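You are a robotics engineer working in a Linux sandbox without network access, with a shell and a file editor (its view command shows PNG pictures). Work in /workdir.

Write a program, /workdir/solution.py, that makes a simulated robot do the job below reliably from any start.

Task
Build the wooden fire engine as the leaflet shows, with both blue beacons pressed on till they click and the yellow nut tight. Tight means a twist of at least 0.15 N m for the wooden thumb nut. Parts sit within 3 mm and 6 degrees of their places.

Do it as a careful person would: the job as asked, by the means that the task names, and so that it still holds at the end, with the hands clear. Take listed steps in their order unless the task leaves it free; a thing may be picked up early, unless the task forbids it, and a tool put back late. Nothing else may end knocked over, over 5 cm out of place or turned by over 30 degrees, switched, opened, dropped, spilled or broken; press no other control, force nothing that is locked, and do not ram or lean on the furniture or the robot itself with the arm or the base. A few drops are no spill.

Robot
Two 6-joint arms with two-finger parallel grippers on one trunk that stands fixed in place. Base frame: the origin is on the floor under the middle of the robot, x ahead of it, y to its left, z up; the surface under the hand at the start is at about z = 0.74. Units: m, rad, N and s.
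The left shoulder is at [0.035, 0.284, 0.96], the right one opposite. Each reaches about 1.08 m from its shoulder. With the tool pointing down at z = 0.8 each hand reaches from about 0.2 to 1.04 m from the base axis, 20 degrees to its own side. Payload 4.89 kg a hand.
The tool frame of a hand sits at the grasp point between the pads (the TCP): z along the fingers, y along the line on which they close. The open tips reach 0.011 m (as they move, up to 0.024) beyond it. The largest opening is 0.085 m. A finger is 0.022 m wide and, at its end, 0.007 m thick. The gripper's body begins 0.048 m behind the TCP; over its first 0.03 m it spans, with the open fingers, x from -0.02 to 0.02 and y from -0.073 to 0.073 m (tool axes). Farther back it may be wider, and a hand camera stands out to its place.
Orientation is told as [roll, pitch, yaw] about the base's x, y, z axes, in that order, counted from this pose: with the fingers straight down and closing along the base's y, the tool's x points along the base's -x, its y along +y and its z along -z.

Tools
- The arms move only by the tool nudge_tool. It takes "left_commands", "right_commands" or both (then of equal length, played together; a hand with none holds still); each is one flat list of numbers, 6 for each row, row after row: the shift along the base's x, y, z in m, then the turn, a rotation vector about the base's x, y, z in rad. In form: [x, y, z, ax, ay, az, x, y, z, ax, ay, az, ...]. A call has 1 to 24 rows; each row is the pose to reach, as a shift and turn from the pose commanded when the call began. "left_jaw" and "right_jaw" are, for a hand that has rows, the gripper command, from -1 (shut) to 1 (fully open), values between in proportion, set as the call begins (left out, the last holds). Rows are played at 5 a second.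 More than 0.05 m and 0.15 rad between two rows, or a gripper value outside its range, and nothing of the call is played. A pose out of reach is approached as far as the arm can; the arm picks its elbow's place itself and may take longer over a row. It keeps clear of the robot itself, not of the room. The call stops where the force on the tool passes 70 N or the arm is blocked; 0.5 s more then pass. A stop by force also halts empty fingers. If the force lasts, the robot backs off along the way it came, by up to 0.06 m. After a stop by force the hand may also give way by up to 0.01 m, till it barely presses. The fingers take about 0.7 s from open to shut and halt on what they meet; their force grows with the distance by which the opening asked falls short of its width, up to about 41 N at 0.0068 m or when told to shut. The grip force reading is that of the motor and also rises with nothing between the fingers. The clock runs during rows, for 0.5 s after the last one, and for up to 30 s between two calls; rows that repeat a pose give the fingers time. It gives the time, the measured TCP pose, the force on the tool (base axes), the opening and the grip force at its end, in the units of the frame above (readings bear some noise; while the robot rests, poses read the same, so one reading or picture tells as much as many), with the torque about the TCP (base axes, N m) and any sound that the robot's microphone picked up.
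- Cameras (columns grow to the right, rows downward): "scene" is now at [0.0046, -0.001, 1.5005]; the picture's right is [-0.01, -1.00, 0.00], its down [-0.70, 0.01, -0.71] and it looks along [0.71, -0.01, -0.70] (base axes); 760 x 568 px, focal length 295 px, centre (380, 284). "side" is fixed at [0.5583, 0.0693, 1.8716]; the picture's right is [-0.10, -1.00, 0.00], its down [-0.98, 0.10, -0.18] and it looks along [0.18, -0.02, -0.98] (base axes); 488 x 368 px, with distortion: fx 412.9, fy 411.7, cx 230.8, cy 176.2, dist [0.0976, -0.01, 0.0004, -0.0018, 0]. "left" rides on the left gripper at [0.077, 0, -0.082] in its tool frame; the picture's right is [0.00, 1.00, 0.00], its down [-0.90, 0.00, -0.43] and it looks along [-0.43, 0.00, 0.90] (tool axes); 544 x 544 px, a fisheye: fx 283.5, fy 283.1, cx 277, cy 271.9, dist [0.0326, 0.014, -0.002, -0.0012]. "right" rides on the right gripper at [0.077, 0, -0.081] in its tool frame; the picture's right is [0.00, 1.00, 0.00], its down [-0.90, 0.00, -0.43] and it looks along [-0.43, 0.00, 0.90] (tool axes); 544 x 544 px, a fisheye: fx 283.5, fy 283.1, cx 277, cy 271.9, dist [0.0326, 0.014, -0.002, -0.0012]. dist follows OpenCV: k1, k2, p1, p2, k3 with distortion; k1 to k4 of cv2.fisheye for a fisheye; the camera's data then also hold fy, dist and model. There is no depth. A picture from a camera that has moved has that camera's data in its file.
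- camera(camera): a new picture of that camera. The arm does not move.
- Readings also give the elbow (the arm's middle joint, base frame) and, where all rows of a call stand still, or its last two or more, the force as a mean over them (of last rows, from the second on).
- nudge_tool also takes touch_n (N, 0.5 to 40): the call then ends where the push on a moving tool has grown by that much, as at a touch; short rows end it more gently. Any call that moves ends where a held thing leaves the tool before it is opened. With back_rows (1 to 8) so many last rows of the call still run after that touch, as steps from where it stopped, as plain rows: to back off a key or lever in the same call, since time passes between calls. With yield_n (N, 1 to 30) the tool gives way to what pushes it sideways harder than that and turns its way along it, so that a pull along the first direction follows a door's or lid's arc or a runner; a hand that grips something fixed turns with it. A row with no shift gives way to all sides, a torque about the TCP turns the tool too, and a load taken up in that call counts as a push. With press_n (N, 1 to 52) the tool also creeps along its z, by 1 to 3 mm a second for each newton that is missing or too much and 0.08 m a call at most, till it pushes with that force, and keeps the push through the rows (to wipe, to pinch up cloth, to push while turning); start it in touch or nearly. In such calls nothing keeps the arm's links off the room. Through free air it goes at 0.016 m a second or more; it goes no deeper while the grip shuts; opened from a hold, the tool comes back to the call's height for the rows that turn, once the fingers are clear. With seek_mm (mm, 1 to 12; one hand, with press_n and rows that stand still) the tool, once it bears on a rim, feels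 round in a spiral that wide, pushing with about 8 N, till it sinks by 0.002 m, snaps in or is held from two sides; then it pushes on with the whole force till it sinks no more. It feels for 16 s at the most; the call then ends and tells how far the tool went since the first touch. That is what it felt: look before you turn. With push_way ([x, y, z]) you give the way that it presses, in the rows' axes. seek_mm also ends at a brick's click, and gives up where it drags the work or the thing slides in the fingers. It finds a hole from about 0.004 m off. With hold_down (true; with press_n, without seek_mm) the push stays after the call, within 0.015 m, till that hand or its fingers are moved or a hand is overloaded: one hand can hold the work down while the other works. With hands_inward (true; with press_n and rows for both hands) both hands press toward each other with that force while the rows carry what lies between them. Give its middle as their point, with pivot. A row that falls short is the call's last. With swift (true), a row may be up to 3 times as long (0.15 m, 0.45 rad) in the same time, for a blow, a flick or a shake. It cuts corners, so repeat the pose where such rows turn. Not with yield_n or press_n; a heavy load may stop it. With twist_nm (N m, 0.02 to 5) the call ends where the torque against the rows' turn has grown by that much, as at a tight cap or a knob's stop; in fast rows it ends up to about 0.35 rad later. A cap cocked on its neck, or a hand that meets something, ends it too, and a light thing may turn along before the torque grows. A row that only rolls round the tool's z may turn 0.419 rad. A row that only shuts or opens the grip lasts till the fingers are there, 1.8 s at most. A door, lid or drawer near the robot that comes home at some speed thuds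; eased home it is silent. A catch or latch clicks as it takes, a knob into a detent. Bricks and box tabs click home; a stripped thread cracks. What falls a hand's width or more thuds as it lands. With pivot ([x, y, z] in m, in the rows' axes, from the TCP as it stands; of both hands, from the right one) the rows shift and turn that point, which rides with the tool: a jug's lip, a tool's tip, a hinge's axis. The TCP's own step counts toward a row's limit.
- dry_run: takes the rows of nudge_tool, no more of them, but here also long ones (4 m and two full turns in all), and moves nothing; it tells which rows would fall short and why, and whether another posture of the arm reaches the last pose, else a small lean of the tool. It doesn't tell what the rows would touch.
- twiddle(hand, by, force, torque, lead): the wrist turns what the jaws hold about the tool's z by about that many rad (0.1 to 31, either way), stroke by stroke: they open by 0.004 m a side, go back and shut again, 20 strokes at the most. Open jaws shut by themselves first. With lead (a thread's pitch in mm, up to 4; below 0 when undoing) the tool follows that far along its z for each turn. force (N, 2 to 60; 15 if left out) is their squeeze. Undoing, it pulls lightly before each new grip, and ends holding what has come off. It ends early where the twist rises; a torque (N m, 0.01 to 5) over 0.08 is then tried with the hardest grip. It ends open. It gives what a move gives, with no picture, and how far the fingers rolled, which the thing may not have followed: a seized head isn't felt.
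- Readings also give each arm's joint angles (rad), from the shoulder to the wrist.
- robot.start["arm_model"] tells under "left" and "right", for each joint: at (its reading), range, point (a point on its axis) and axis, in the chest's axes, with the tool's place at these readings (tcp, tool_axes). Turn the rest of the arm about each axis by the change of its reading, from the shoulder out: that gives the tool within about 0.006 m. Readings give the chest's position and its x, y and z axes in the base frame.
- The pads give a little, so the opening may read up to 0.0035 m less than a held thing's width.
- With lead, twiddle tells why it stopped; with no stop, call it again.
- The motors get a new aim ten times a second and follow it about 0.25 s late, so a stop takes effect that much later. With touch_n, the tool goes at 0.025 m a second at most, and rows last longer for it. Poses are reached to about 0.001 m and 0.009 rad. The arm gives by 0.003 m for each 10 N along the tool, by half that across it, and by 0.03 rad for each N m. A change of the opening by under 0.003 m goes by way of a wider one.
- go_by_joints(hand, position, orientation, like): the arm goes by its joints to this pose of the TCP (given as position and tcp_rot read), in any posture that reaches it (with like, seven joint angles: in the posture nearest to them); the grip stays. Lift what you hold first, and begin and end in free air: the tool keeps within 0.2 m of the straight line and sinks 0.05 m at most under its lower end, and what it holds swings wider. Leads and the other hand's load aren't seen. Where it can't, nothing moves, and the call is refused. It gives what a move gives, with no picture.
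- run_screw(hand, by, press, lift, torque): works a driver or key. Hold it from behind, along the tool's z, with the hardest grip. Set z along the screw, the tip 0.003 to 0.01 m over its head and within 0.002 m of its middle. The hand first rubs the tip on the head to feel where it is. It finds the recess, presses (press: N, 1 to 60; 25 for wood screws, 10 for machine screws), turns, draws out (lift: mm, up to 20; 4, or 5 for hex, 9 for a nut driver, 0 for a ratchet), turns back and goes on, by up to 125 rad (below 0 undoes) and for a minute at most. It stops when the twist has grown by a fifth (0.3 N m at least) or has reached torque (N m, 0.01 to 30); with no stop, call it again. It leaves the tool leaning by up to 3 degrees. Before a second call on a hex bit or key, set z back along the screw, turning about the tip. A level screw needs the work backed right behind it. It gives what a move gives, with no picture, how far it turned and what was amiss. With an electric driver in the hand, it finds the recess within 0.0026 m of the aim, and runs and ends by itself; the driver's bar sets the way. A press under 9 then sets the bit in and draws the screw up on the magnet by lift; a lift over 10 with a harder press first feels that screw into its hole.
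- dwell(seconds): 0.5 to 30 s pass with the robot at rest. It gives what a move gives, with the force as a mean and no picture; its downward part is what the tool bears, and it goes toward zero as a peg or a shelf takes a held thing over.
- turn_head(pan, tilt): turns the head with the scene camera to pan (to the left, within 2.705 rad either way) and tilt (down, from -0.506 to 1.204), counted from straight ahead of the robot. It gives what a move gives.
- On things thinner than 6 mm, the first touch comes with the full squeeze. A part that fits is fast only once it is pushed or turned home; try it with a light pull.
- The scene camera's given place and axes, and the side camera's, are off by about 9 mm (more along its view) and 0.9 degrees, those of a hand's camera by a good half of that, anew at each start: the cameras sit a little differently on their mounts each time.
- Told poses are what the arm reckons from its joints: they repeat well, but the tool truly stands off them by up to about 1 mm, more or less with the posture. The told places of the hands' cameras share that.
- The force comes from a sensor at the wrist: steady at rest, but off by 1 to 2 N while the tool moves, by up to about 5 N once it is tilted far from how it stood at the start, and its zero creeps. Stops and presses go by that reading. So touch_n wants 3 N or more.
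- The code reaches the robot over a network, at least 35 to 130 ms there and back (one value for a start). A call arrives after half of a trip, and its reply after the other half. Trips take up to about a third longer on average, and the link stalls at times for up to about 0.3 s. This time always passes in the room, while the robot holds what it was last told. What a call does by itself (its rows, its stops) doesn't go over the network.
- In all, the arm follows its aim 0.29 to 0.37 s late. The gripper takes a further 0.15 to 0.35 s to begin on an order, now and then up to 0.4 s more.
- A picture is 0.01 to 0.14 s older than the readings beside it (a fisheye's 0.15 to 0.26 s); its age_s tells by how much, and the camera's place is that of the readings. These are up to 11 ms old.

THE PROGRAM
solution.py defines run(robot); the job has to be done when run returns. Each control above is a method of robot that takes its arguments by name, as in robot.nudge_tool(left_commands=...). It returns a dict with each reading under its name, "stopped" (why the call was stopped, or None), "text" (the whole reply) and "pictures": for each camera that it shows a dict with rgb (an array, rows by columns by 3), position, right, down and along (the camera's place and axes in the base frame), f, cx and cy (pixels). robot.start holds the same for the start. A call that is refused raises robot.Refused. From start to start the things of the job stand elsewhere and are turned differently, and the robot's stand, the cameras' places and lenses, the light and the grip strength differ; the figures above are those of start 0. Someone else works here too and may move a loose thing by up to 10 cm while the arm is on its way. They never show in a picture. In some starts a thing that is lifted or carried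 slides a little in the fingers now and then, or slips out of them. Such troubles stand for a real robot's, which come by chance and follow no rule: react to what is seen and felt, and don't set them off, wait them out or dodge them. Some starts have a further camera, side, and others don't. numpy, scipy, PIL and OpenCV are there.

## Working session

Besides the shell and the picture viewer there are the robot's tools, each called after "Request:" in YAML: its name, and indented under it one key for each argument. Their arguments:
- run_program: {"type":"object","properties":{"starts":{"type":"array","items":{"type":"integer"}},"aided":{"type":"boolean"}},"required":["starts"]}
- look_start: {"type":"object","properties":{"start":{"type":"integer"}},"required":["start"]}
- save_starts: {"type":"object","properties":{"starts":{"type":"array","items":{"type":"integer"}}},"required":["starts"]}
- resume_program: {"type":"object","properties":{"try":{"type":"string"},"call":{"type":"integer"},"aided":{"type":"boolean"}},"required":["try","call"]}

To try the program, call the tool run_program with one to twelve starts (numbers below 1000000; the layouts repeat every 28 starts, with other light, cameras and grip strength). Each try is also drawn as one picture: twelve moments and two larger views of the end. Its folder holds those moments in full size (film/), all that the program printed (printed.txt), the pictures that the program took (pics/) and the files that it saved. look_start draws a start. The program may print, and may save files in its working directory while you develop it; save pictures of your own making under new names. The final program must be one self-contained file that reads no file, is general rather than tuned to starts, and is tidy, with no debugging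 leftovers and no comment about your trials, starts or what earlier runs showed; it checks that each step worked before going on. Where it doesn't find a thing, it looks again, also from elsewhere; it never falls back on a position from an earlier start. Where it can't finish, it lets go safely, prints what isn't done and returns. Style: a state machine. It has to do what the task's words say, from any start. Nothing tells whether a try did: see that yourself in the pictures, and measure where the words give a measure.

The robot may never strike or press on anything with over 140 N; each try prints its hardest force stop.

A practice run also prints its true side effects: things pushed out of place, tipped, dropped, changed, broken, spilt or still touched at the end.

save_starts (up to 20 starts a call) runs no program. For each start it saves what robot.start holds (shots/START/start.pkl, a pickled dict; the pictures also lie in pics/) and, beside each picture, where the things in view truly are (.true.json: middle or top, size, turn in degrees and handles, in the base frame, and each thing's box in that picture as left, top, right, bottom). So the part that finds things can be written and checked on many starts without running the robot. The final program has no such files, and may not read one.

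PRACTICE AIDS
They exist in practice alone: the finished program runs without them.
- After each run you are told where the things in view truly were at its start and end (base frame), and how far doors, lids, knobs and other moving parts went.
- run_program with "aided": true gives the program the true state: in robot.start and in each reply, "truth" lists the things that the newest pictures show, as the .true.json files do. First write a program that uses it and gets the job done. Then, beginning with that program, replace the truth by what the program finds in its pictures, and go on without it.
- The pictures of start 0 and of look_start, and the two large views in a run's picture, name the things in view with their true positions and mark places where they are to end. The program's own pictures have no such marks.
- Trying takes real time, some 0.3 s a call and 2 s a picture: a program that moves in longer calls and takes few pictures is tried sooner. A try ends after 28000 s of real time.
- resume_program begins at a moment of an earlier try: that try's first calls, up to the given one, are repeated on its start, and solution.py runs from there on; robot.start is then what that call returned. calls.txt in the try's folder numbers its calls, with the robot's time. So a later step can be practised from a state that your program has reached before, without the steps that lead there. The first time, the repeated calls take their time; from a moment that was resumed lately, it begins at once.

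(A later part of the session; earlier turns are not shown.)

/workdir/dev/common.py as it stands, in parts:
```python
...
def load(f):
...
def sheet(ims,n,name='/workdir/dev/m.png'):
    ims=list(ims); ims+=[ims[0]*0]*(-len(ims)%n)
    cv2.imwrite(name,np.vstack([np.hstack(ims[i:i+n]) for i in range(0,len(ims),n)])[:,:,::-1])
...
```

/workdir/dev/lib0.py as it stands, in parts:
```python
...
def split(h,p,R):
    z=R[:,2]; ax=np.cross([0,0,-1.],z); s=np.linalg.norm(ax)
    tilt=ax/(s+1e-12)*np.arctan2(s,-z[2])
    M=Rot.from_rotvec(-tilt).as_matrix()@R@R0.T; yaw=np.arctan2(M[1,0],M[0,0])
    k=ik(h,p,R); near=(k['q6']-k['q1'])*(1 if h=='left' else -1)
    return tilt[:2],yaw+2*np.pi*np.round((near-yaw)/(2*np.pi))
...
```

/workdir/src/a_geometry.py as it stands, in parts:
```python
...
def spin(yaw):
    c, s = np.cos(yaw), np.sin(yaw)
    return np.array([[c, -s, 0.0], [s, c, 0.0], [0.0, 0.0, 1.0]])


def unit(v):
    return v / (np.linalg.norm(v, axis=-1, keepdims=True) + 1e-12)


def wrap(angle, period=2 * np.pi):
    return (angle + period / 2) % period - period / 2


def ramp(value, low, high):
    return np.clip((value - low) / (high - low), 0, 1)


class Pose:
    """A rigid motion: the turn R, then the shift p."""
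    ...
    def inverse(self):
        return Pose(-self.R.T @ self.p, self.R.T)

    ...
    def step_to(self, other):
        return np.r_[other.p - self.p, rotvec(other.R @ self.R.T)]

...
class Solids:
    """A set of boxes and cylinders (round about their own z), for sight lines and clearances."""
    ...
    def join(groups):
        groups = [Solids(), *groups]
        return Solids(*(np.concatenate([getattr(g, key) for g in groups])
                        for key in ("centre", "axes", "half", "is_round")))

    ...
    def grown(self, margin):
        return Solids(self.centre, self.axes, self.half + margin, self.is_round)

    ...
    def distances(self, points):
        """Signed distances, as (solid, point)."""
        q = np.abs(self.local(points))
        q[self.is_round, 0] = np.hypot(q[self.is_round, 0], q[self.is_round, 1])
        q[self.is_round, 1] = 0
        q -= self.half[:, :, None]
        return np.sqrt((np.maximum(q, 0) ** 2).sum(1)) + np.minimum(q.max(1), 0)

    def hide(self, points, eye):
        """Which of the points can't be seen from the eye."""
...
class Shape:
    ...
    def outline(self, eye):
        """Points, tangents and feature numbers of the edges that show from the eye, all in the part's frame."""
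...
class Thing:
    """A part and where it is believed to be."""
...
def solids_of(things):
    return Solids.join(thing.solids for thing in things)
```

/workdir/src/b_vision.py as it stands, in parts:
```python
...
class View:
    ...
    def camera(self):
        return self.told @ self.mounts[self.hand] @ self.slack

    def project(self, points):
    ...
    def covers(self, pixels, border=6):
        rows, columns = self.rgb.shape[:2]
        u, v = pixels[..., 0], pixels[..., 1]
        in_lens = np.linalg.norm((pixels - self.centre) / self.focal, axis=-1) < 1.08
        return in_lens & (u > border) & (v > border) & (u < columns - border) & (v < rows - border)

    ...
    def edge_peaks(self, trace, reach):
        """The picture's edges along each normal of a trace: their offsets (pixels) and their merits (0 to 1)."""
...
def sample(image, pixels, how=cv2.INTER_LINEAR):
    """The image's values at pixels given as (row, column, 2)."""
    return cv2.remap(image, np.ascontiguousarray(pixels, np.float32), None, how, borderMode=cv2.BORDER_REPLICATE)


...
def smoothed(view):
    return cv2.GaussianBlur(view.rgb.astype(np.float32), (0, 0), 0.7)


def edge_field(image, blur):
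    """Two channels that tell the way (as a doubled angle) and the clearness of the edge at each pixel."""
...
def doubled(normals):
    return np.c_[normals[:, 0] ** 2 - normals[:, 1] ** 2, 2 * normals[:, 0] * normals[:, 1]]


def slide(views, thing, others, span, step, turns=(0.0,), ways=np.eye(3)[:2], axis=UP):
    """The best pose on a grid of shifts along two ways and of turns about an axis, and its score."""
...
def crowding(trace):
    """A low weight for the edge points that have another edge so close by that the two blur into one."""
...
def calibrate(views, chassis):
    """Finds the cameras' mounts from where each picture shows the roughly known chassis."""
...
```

View /workdir/dev/m.png

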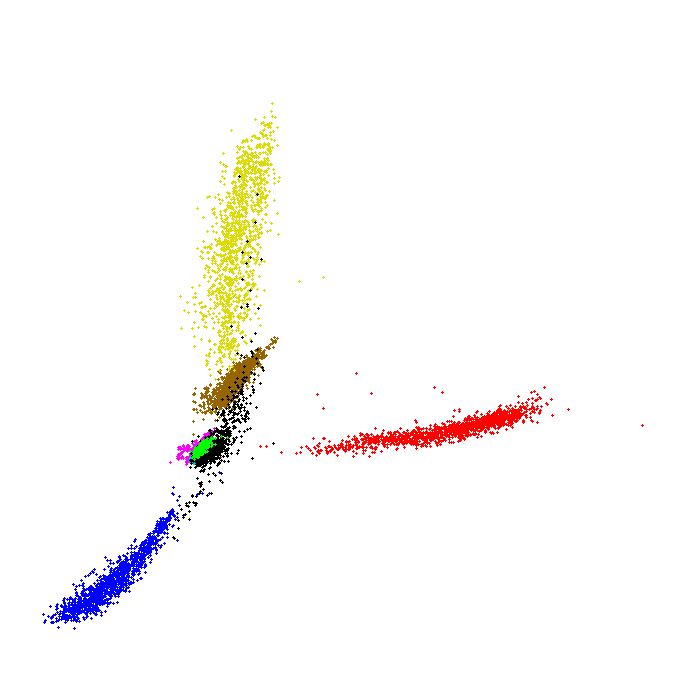

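```bash
cd /workdir; cat > src/c_search.py <<'E'
# ------------------------------------------------------------------------------------------- finding things

WORK_AREA = np.array([[0.48, -0.78], [1.30, 0.78]])


def level_grid(area, cell, z):
    x, y = np.meshgrid(np.arange(*area[:, 0], cell), np.arange(*area[:, 1], cell), indexing="ij")
    return np.stack([x, y, np.full_like(x, z)], -1)


@functools.lru_cache(maxsize=24)
def colour_maps(view):
    """For each of COLOURS, how well each pixel fits it. The table serves as the grey card."""
    rgb = smoothed(view)
    floor = level_grid(np.array([[0.62, -0.5], [1.02, 0.5]]), 0.01, TABLE).reshape(-1, 3)
    floor = floor[view.covers(view.project(floor))]
    floor = floor[~view.blockers([], 3 * MM).hide(floor, view.camera.p)]
    floor = floor[np.argsort(np.linalg.norm(floor - view.camera.p, axis=1))[:1500]]
    card = sample(rgb, view.project(floor)[None])[0] if len(floor) > 50 else rgb[100:300:8, 100:450:8].reshape(-1, 3)
    tint = np.median((card + 1) / (card.mean(1, keepdims=True) + 1), 0)
    r, g, b = cv2.split(np.log(rgb / tint + 10))
    light = rgb.mean(2) / (np.percentile(card.mean(1), 60) + 1)
    warm, golden = r - g, g - b
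    red = ramp(warm - golden, 0.12, 0.3) * ramp(warm, 0.1, 0.2)
    yellow = ramp(golden - warm, 0.25, 0.4)
    wood = ramp(golden, 0.08, 0.16) * (1 - red) * (1 - yellow)
    blue = ramp(-warm - golden, 0.18, 0.35)
    plain = (1 - red) * (1 - ramp(golden, 0.1, 0.2))
    maps = (red, wood, yellow, blue, plain * (1 - blue) * ramp(light, 0.6, 1.1),
            plain * (1 - blue) * ramp(light, 0.2, 0.4), plain * ramp(light, 0.85, 0.55))
    return [(255 * m).astype(np.uint8) for m in maps]


def nearest_views(views, thing, count=4):
    """The views that show the thing best."""
    probes = thing.pose(thing.shape.edges[::15, :3])

    def merit(view):
        shown = view.covers(view.project(probes)) & ~view.blockers([]).hide(probes, view.camera.p)
        return shown.mean() / np.linalg.norm(view.camera.p - thing.middle)
    return sorted(views, key=merit, reverse=True)[:count]


def agreement(views, thing, others):
    """The shares of the thing's edges and of its colours that the pictures bear out."""
    edges, colours = [np.zeros(10)], [np.full(2, 0.5)]
    shape, pose = thing.shape, thing.pose
    points, normals = pose(shape.skin[:, :3]), shape.skin[:, 3:6] @ pose.R.T
    paints = shape.skin[:, 6].astype(int)
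    paints[(paints == COLOURS.index("white")) & (normals[:, 2] < 0.5)] = COLOURS.index("grey")
    for view in views:
        blockers, eye = view.blockers(others), view.camera.p
        trace = view.trace(thing, blockers)
        if len(trace.points):
            offsets, merits = view.edge_peaks(trace, 2.5)
            found = (ramp(merits, 0.1, 0.5) * np.exp(-0.5 * (offsets / 1.1) ** 2)).max(1)
            edges.append(found[(crowding(trace) > 0.5) | (np.arange(len(found)) % 4 == 0)])
        pixels = view.project(points)
        shown = view.covers(pixels) & ((unit(eye - points) * normals).sum(1) > 0.3)
        shown[shown] = ~Solids.join([blockers, thing.solids.grown(-0.3 * MM)]).hide(points[shown], eye)
        for paint in np.unique(paints[shown]):
            colours.append(sample(colour_maps(view)[paint], pixels[None, shown & (paints == paint)])[0] / 255)
    return np.concatenate(edges).mean(), np.concatenate(colours).mean()


def rate(views, thing, others):
    """How sure it is, from 0 to 1, that the thing is where it is believed to be."""
    edges, colours = agreement(views, thing, others)
    return edges * ramp(colours, 0.2, 0.85)


def open_pixels(view, things):
    """A mask of the pixels that show neither the gripper nor any of the things."""
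    rows, columns = view.rgb.shape[:2]
    mask = view.covers(np.stack(np.meshgrid(np.arange(columns), np.arange(rows)), -1)).astype(np.uint8)
    solids = Solids.join([view.fingers.grown(3 * MM), solids_of(things).grown(2 * MM)])
    lattice = np.array(list(itertools.product((-1, 0, 1), repeat=3)))
    for centre, axes, half in zip(solids.centre, solids.axes, solids.half):
        cuts = np.ceil(half / 0.03).astype(int)
        for piece in itertools.product(*(np.arange(1 - n, n, 2) for n in cuts)):
            pixels = view.project(centre + (lattice + piece) * half / cuts @ axes.T)
            cv2.fillConvexPoly(mask, cv2.convexHull(pixels.round().astype(np.int32)), 0)
    return mask.astype(np.float32)


class Plan:
    """Maps of level planes over the table, merged from several views. What lies at a plane's height comes out
    sharp in its map; all else is smeared."""

    def __init__(self, views, known, area=WORK_AREA, cell=2 * MM):
        self.views, self.area, self.cell = views, area, cell
        self.masks = [open_pixels(view, known) for view in views]
        self.levels = {}

    def level(self, height):
        """The edge field and the colour maps at a height over the table."""
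        key = int(round(height / 0.005))
        if key not in self.levels:
            grid = level_grid(self.area, self.cell, TABLE + key * 0.005)
            merged = np.zeros(grid.shape[:2] + (2 + len(COLOURS),), np.float32)
            total = np.full(grid.shape[:2], 0.03, np.float32)
            for view, mask in zip(self.views, self.masks):
                eye = view.camera.p
                low, high = ((eye[:2] + [[-0.42], [0.42]] - self.area[0]) / self.cell).astype(int).clip(0)
                part = np.s_[low[0]:high[0], low[1]:high[1]]
                if min(grid[part].shape[:2]) < 4:
                    continue
                pixels = view.project(grid[part]).astype(np.float32)
                steep = unit(eye - grid[part])[..., 2].astype(np.float32)
                weight = cv2.erode(sample(mask, pixels), None) * ramp(steep, 0.5, 1.0) ** 2
                layers = [sample(m, pixels) / np.float32(255) for m in colour_maps(view)]
                merged[part] += weight[..., None] * np.dstack([edge_field(sample(smoothed(view), pixels), 0.6), *layers])
                total[part] += weight
            self.levels[key] = merged / total[..., None]
        return self.levels[key][..., :2], self.levels[key][..., 2:]

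    def candidates(self, shape, rest, count):
        """The likeliest poses of a shape that lies on the table in a given way, from its outline seen from above."""
        points, tangents, _ = shape.outline(rest.inverse()(UP * 0.6))
        points, tangents = rest(points), tangents @ rest.R.T
        height = np.median(points[:, 2])
        level = np.abs(points[:, 2] - height) < 0.012
        skin = shape.skin[shape.skin[:, 3:6] @ rest.R[2] > 0.3]
        edges, colours = self.level(height)
        edges = cv2.split(np.ascontiguousarray(edges))
        spread = rest(skin[:, :3])[:, :2].std(0).mean()
        colour = cv2.GaussianBlur(colours[..., np.bincount(skin[:, 6].astype(int)).argmax()].copy(), (0, 0),
                                  0.7 * spread / self.cell)
        radius = np.linalg.norm(points[:, :2], axis=1).max()
        reach = int(radius / self.cell) + 2
        turns = shape.turns if abs(rest.R[2, 2]) > 0.9 else 1
        period = 2 * np.pi / max(turns, 1)
        yaws = np.linspace(0, period, int(period * radius / (2 * self.cell)) + 1 if turns else 1, endpoint=False)
        best, best_yaw = np.zeros_like(colour), np.zeros_like(colour)
        for yaw in yaws:
            cells = ((points[level] @ spin(yaw).T)[:, :2] / self.cell).round().astype(int) + reach
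            kernel = np.zeros((2 * reach + 1, 2 * reach + 1, 2), np.float32)
            np.add.at(kernel, tuple(cells.T), doubled((tangents[level] @ spin(yaw).T)[:, :2] * (1, -1)) / len(cells))
            score = sum(cv2.filter2D(e, -1, k) for e, k in zip(edges, cv2.split(kernel)))
            best_yaw[score > best] = yaw
            best = np.maximum(best, score)
        best *= ramp(colour, 0.1, 0.5)
        poses = []
        while len(poses) < count and best.max() > 0.04:
            i, j = np.unravel_index(best.argmax(), best.shape)
            poses.append(Pose([*(self.area[0] + np.array([i, j]) * self.cell), TABLE], spin(best_yaw[i, j])) @ rest)
            cv2.circle(best, (int(j), int(i)), int(0.012 / self.cell), 0, -1)
        return poses

    def bare_table(self):
        """For each cell, the distance to the nearest place that doesn't look like plain table."""
        plain = self.level(0)[1][..., COLOURS.index("grey")] > 0.6
        return cv2.distanceTransform(np.pad(plain, 1).astype(np.uint8), cv2.DIST_L2, 5)[1:-1, 1:-1] * self.cell


def about_turn(thing):
    """The thing's pose after half a turn on the spot."""
    middle = thing.middle
    return Pose(middle, spin(np.pi)) @ Pose(-middle) @ thing.pose


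def overlap(one, two):
    if np.linalg.norm(one.middle - two.middle) > (np.linalg.norm(one.shape.size) + np.linalg.norm(two.shape.size)) / 2:
        return False
    return any(a.solids.distances(np.vstack([b.pose(b.shape.skin[:, :3]), b.solids.centre])).min() < -2.5 * MM
               for a, b in ((one, two), (two, one)))


def find_chassis(views):
    """The chassis, to within a centimetre or so, from views that needn't be calibrated."""
    best = (0.2, None)
    for pose in Plan(views, [], cell=5 * MM).candidates(CHASSIS, Pose(), 3):
        for trial in (Thing(CHASSIS, pose), Thing(CHASSIS, about_turn(Thing(CHASSIS, pose)))):
            fits = [slide([view], trial, [], 0.026, 0.002, np.radians([-4, -2, 0, 2, 4]))
                    for view in nearest_views(views, trial, 2)]
            score = np.mean([score for score, _ in fits])
            if score > best[0]:
                best = (score, Thing(CHASSIS, fits[0][1]))
    return best[1]


SURE = 0.42  # the least rating at which a thing counts as seen


def find_parts(views, wanted, known, area=WORK_AREA, rests=lambda shape: [Pose()]):
    """As many of the wanted shapes as the views show beside the known things."""
    plan = Plan(views, known, area)
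    trials = []
    for shape in dict.fromkeys(wanted):
        for rest in rests(shape):
            for pose in plan.candidates(shape, rest, 4 + wanted.count(shape)):
                one_way = shape.turns == 1 or abs(rest.R[2, 2]) < 0.9
                for start in (pose, about_turn(Thing(shape, pose)))[:1 + one_way]:
                    thing = Thing(shape, start)
                    near = nearest_views(views, thing)
                    fit(near, thing, known)
                    trials.append((rate(near, thing, known), thing))
    found, wanted = [], list(wanted)
    for rating, thing in sorted(trials, key=lambda trial: -trial[0]):
        thing.rating = rating  # DEV
        if rating > SURE and thing.shape in wanted and not any(overlap(thing, other) for other in known + found):
            wanted.remove(thing.shape)
            found.append(thing)
    find_parts.trials = trials  # DEV
    return found


E
cat > dev/det.py <<'E'
from common import *
ims=[]
for f in sorted(glob.glob('runs/006*/shots.pkl')):
    V,T=load(f); t0=time.time(); S=[v for v in V if v.tag=='survey']
    ch=find_chassis(S); e0=ch.pose.step_to(T[0].pose)*1000
    t1=time.time(); calibrate(V,ch); t2=time.time()
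    F=find_parts(V,list(STOCK),[ch]); t3=time.time()
    def good(t): return any(o.shape is t.shape and np.linalg.norm(o.pose.p-t.pose.p)<0.005 and (not t.shape.turns or abs(wrap(o.pose.yaw-t.pose.yaw,2*np.pi/t.shape.turns))<0.1) for o in T)
    print(f,e0[[0,1,5]],'%.1f %.1f %.1f'%(t1-t0,t2-t1,t3-t2),len(F),'bad',[(t.shape.name,round(t.rating,2),t.pose.p) for t in F if not good(t)])
    print('   low',[(t.shape.name,round(float(t.rating),2)) for t in F[-4:]],'false',[(t.shape.name,round(float(r),2)) for r,t in sorted(find_parts.trials,key=lambda x:-x[0]) if not good(t)][:5])
    e,c=Plan(S,[ch]+F).level(0); im=np.dstack([c[...,1]+np.linalg.norm(e,axis=2),c[...,5]*0.6,c[...,4]*0.6]); ims.append((im.clip(0,1)*255).astype(np.uint8)[::-1,::-1])
sheet(ims[:6],2)
E
export OMP_NUM_THREADS=1; python3 dev/det.py
```

```text
runs/006_start29/shots.pkl [ -6.    -1.5  -15.55] 1.7 1.4 13.8 15 bad []
   low [('firefighter', 0.77), ('nut', 0.77), ('cab roof', 0.76), ('firefighter', 0.75)] false [('cab roof', 0.68), ('ladder', 0.64), ('ladder', 0.63), ('cab block', 0.63), ('ladder', 0.62)]
runs/006_start36/shots.pkl [ -1.     3.5  -15.55] 1.6 1.4 13.8 15 bad []
   low [('locker', 0.8), ('firefighter', 0.76), ('cab roof', 0.75), ('firefighter', 0.71)] false [('cab roof', 0.72), ('ladder', 0.68), ('cab roof', 0.67), ('ladder', 0.66), ('cab block', 0.64)]
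runs/006_start39/shots.pkl [ 2.39  0.55 -3.46] 1.7 1.4 14.2 15 bad []
   low [('locker', 0.8), ('firefighter', 0.77), ('firefighter', 0.71), ('cab roof', 0.71)] false [('cab roof', 0.69), ('ladder', 0.68), ('ladder', 0.67), ('cab roof', 0.64), ('ladder', 0.63)]
runs/006_start40/shots.pkl [  1.     3.5  -15.55] 1.8 1.5 14.2 15 bad []
   low [('cab wall', 0.82), ('cab roof', 0.78), ('firefighter', 0.72), ('firefighter', 0.71)] false [('cab roof', 0.76), ('ladder', 0.69), ('ladder', 0.67), ('deck board', 0.66), ('ladder', 0.64)]
runs/006_start41/shots.pkl [ -4.    -0.5  -15.55] 1.7 1.5 14.9 15 bad []
   low [('cab roof', 0.77), ('firefighter', 0.76), ('locker', 0.73), ('firefighter', 0.63)] false [('cab roof', 0.76), ('ladder', 0.69), ('ladder', 0.68), ('cab block', 0.67), ('ladder', 0.59)]
runs/006_start43/shots.pkl [ -2.    -0.5  -15.55] 1.7 1.5 14.4 15 bad []
   low [('locker', 0.77), ('cab roof', 0.71), ('firefighter', 0.68), ('firefighter', 0.55)] false [('cab roof', 0.69), ('cab block', 0.65), ('ladder', 0.65), ('deck board', 0.64), ('ladder', 0.63)]
runs/006_start47/shots.pkl [-3.   -2.5  11.75] 1.7 1.4 15.2 15 bad []
   low [('firefighter', 0.75), ('locker', 0.75), ('cab roof', 0.71), ('firefighter', 0.69)] false [('ladder', 0.75), ('ladder', 0.72), ('cab roof', 0.69), ('ladder', 0.66), ('cab roof', 0.65)]
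runs/006_start51/shots.pkl [-1.12 -0.5  11.75] 1.9 1.5 14.5 15 bad []
   low [('cab roof', 0.75), ('firefighter', 0.74), ('locker', 0.74), ('firefighter', 0.73)] false [('cab roof', 0.74), ('ladder', 0.67), ('ladder', 0.66), ('cab block', 0.65), ('deck board', 0.62)]
runs/006_start52/shots.pkl [ -3.88   3.5  -15.55] 1.7 1.5 15.1 15 bad []
   low [('locker', 0.77), ('firefighter', 0.76), ('cab roof', 0.74), ('firefighter', 0.72)] false [('cab roof', 0.73), ('ladder', 0.67), ('cab block', 0.65), ('ladder', 0.64), ('ladder', 0.58)]
runs/006_start55/shots.pkl [ 1.91  0.62 -2.59] 1.8 1.5 15.4 15 bad []
   low [('locker', 0.83), ('cab roof', 0.75), ('firefighter', 0.75), ('firefighter', 0.71)] false [('cab roof', 0.75), ('ladder', 0.72), ('ladder', 0.68), ('cab block', 0.66), ('ladder', 0.66)]
```

View /workdir/dev/m.png

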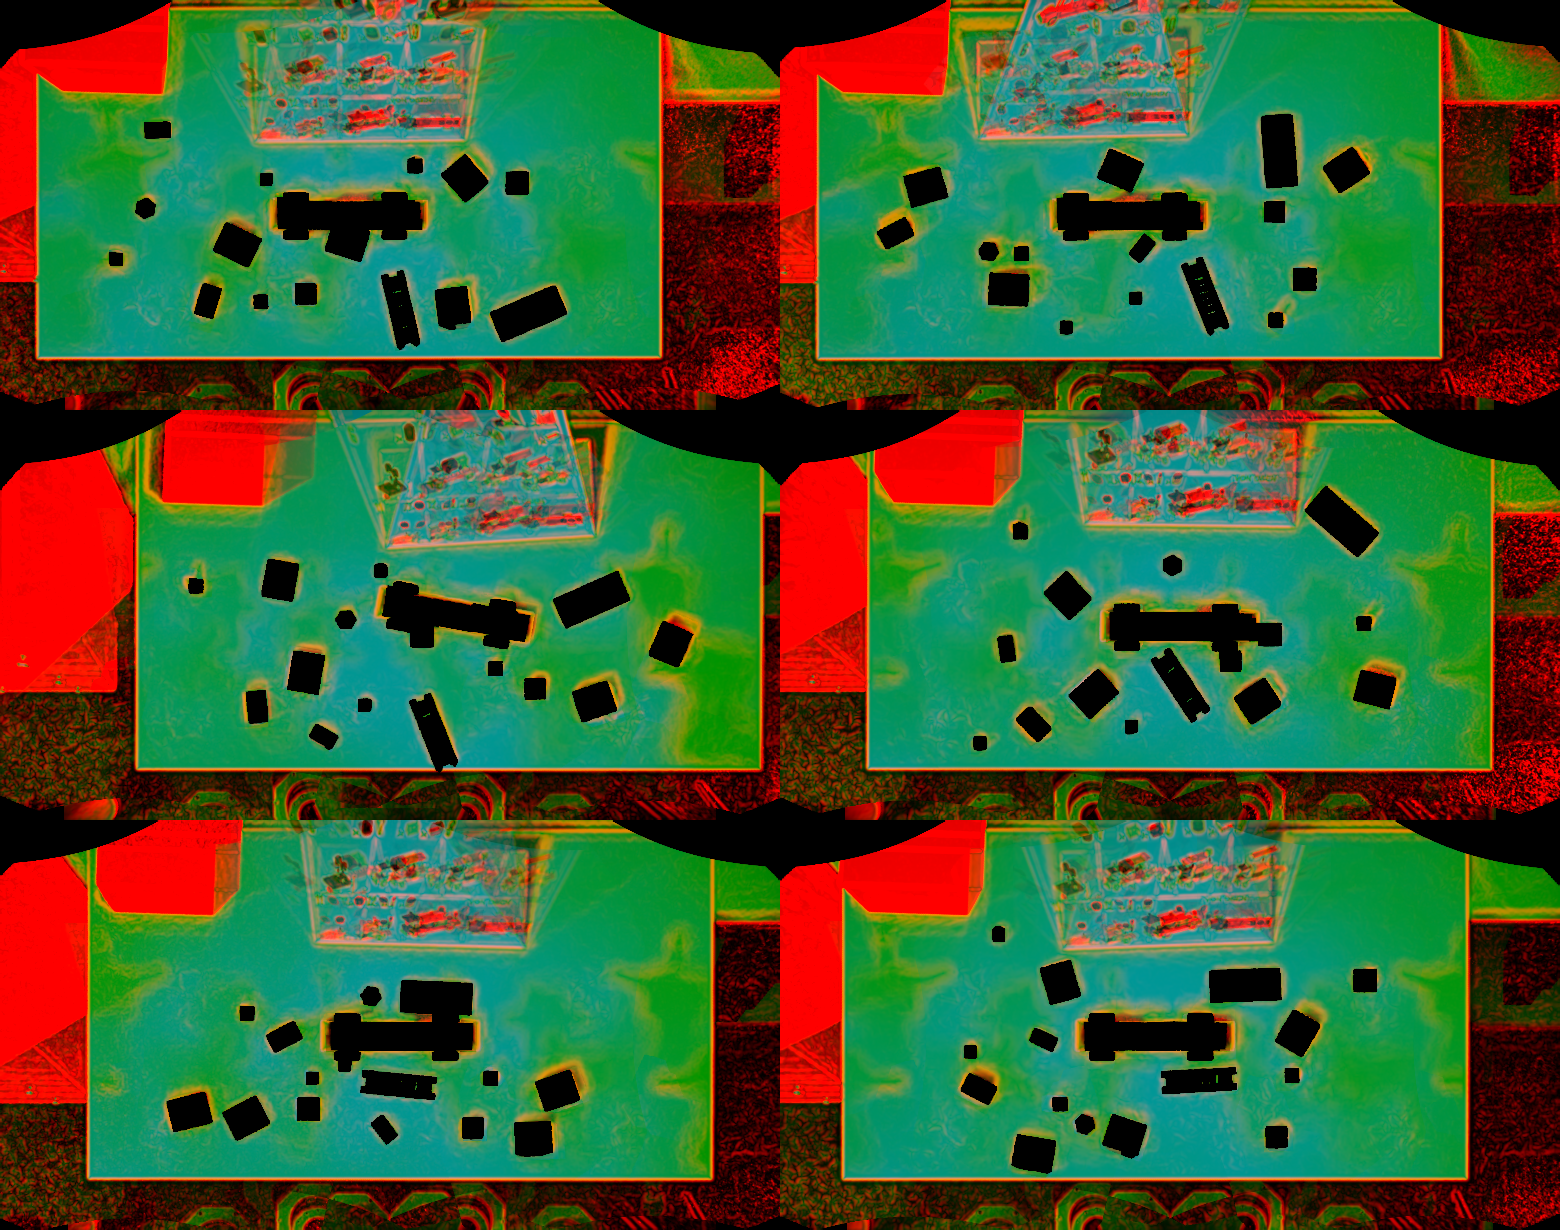

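```bash
cd /workdir && ls -la . src dev runs | head -120
```

```text
.:
total 44
drwxr-xr-x  8 agent agent 4096 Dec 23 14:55 .
drwxr-xr-x 22 root  root  4096 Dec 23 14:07 ..
drwxr-xr-x  2 agent agent 4096 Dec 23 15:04 dev
drwxr-xr-x  2 agent agent 4096 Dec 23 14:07 pics
drwxr-xr-x 15 agent agent 4096 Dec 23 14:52 runs
drwxr-xr-x 30 agent agent 4096 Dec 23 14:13 shots
-rw-r--r--  1 agent agent 4506 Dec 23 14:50 solution.py
drwxr-xr-x  2 agent agent 4096 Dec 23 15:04 src
drwxr-xr-x  3 agent agent 4096 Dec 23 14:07 start0

dev:
total 8160
drwxr-xr-x 2 agent agent    4096 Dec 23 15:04 .
drwxr-xr-x 8 agent agent    4096 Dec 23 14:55 ..
-rw-r--r-- 1 agent agent   64009 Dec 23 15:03 cal.pkl
-rw-r--r-- 1 agent agent     720 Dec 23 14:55 cal.py
-rw-r--r-- 1 agent agent    1109 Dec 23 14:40 cam.py
-rw-r--r-- 1 agent agent    2239 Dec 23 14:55 common.py
-rw-r--r-- 1 agent agent    1028 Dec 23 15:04 det.py
-rw-r--r-- 1 agent agent     874 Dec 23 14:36 e1.py
-rw-r--r-- 1 agent agent    1321 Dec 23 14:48 e2.py
-rw-r--r-- 1 agent agent     714 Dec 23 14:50 e3.py
-rw-r--r-- 1 agent agent  171445 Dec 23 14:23 lay.png
-rw-r--r-- 1 agent agent    1599 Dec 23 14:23 layouts.py
-rw-r--r-- 1 agent agent 1750116 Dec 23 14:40 leaf0.png
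-rw-r--r-- 1 agent agent 1950782 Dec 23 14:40 leaf1.png
-rw-r--r-- 1 agent agent 1864536 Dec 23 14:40 leaf2.png
-rw-r--r-- 1 agent agent    3792 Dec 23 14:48 lib0.py
-rw-r--r-- 1 agent agent 2483592 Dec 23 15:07 m.png
-rw-r--r-- 1 agent agent     462 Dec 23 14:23 mont.py
-rw-r--r-- 1 agent agent    1885 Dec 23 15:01 resid.py
-rw-r--r-- 1 agent agent    1495 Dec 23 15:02 t.py

runs:
total 60
drwxr-xr-x 15 agent agent 4096 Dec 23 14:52 .
drwxr-xr-x  8 agent agent 4096 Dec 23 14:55 ..
drwxr-xr-x  4 agent agent 4096 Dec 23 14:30 003_start0
drwxr-xr-x  4 agent agent 4096 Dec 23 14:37 004_start0
drwxr-xr-x  4 agent agent 4096 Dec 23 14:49 005_start3
drwxr-xr-x  4 agent agent 4096 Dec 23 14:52 006_start29
drwxr-xr-x  4 agent agent 4096 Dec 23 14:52 006_start36
drwxr-xr-x  4 agent agent 4096 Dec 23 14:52 006_start39
drwxr-xr-x  4 agent agent 4096 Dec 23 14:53 006_start40
drwxr-xr-x  4 agent agent 4096 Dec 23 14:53 006_start41
drwxr-xr-x  4 agent agent 4096 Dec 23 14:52 006_start43
drwxr-xr-x  4 agent agent 4096 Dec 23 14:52 006_start47
drwxr-xr-x  4 agent agent 4096 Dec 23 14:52 006_start51
drwxr-xr-x  4 agent agent 4096 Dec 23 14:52 006_start52
drwxr-xr-x  4 agent agent 4096 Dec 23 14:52 006_start55

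src:
total 56
drwxr-xr-x 2 agent agent  4096 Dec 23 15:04 .
drwxr-xr-x 8 agent agent  4096 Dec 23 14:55 ..
-rw-r--r-- 1 agent agent 17523 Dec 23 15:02 a_geometry.py
-rw-r--r-- 1 agent agent 12739 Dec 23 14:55 b_vision.py
-rw-r--r-- 1 agent agent 10827 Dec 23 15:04 c_search.py
```

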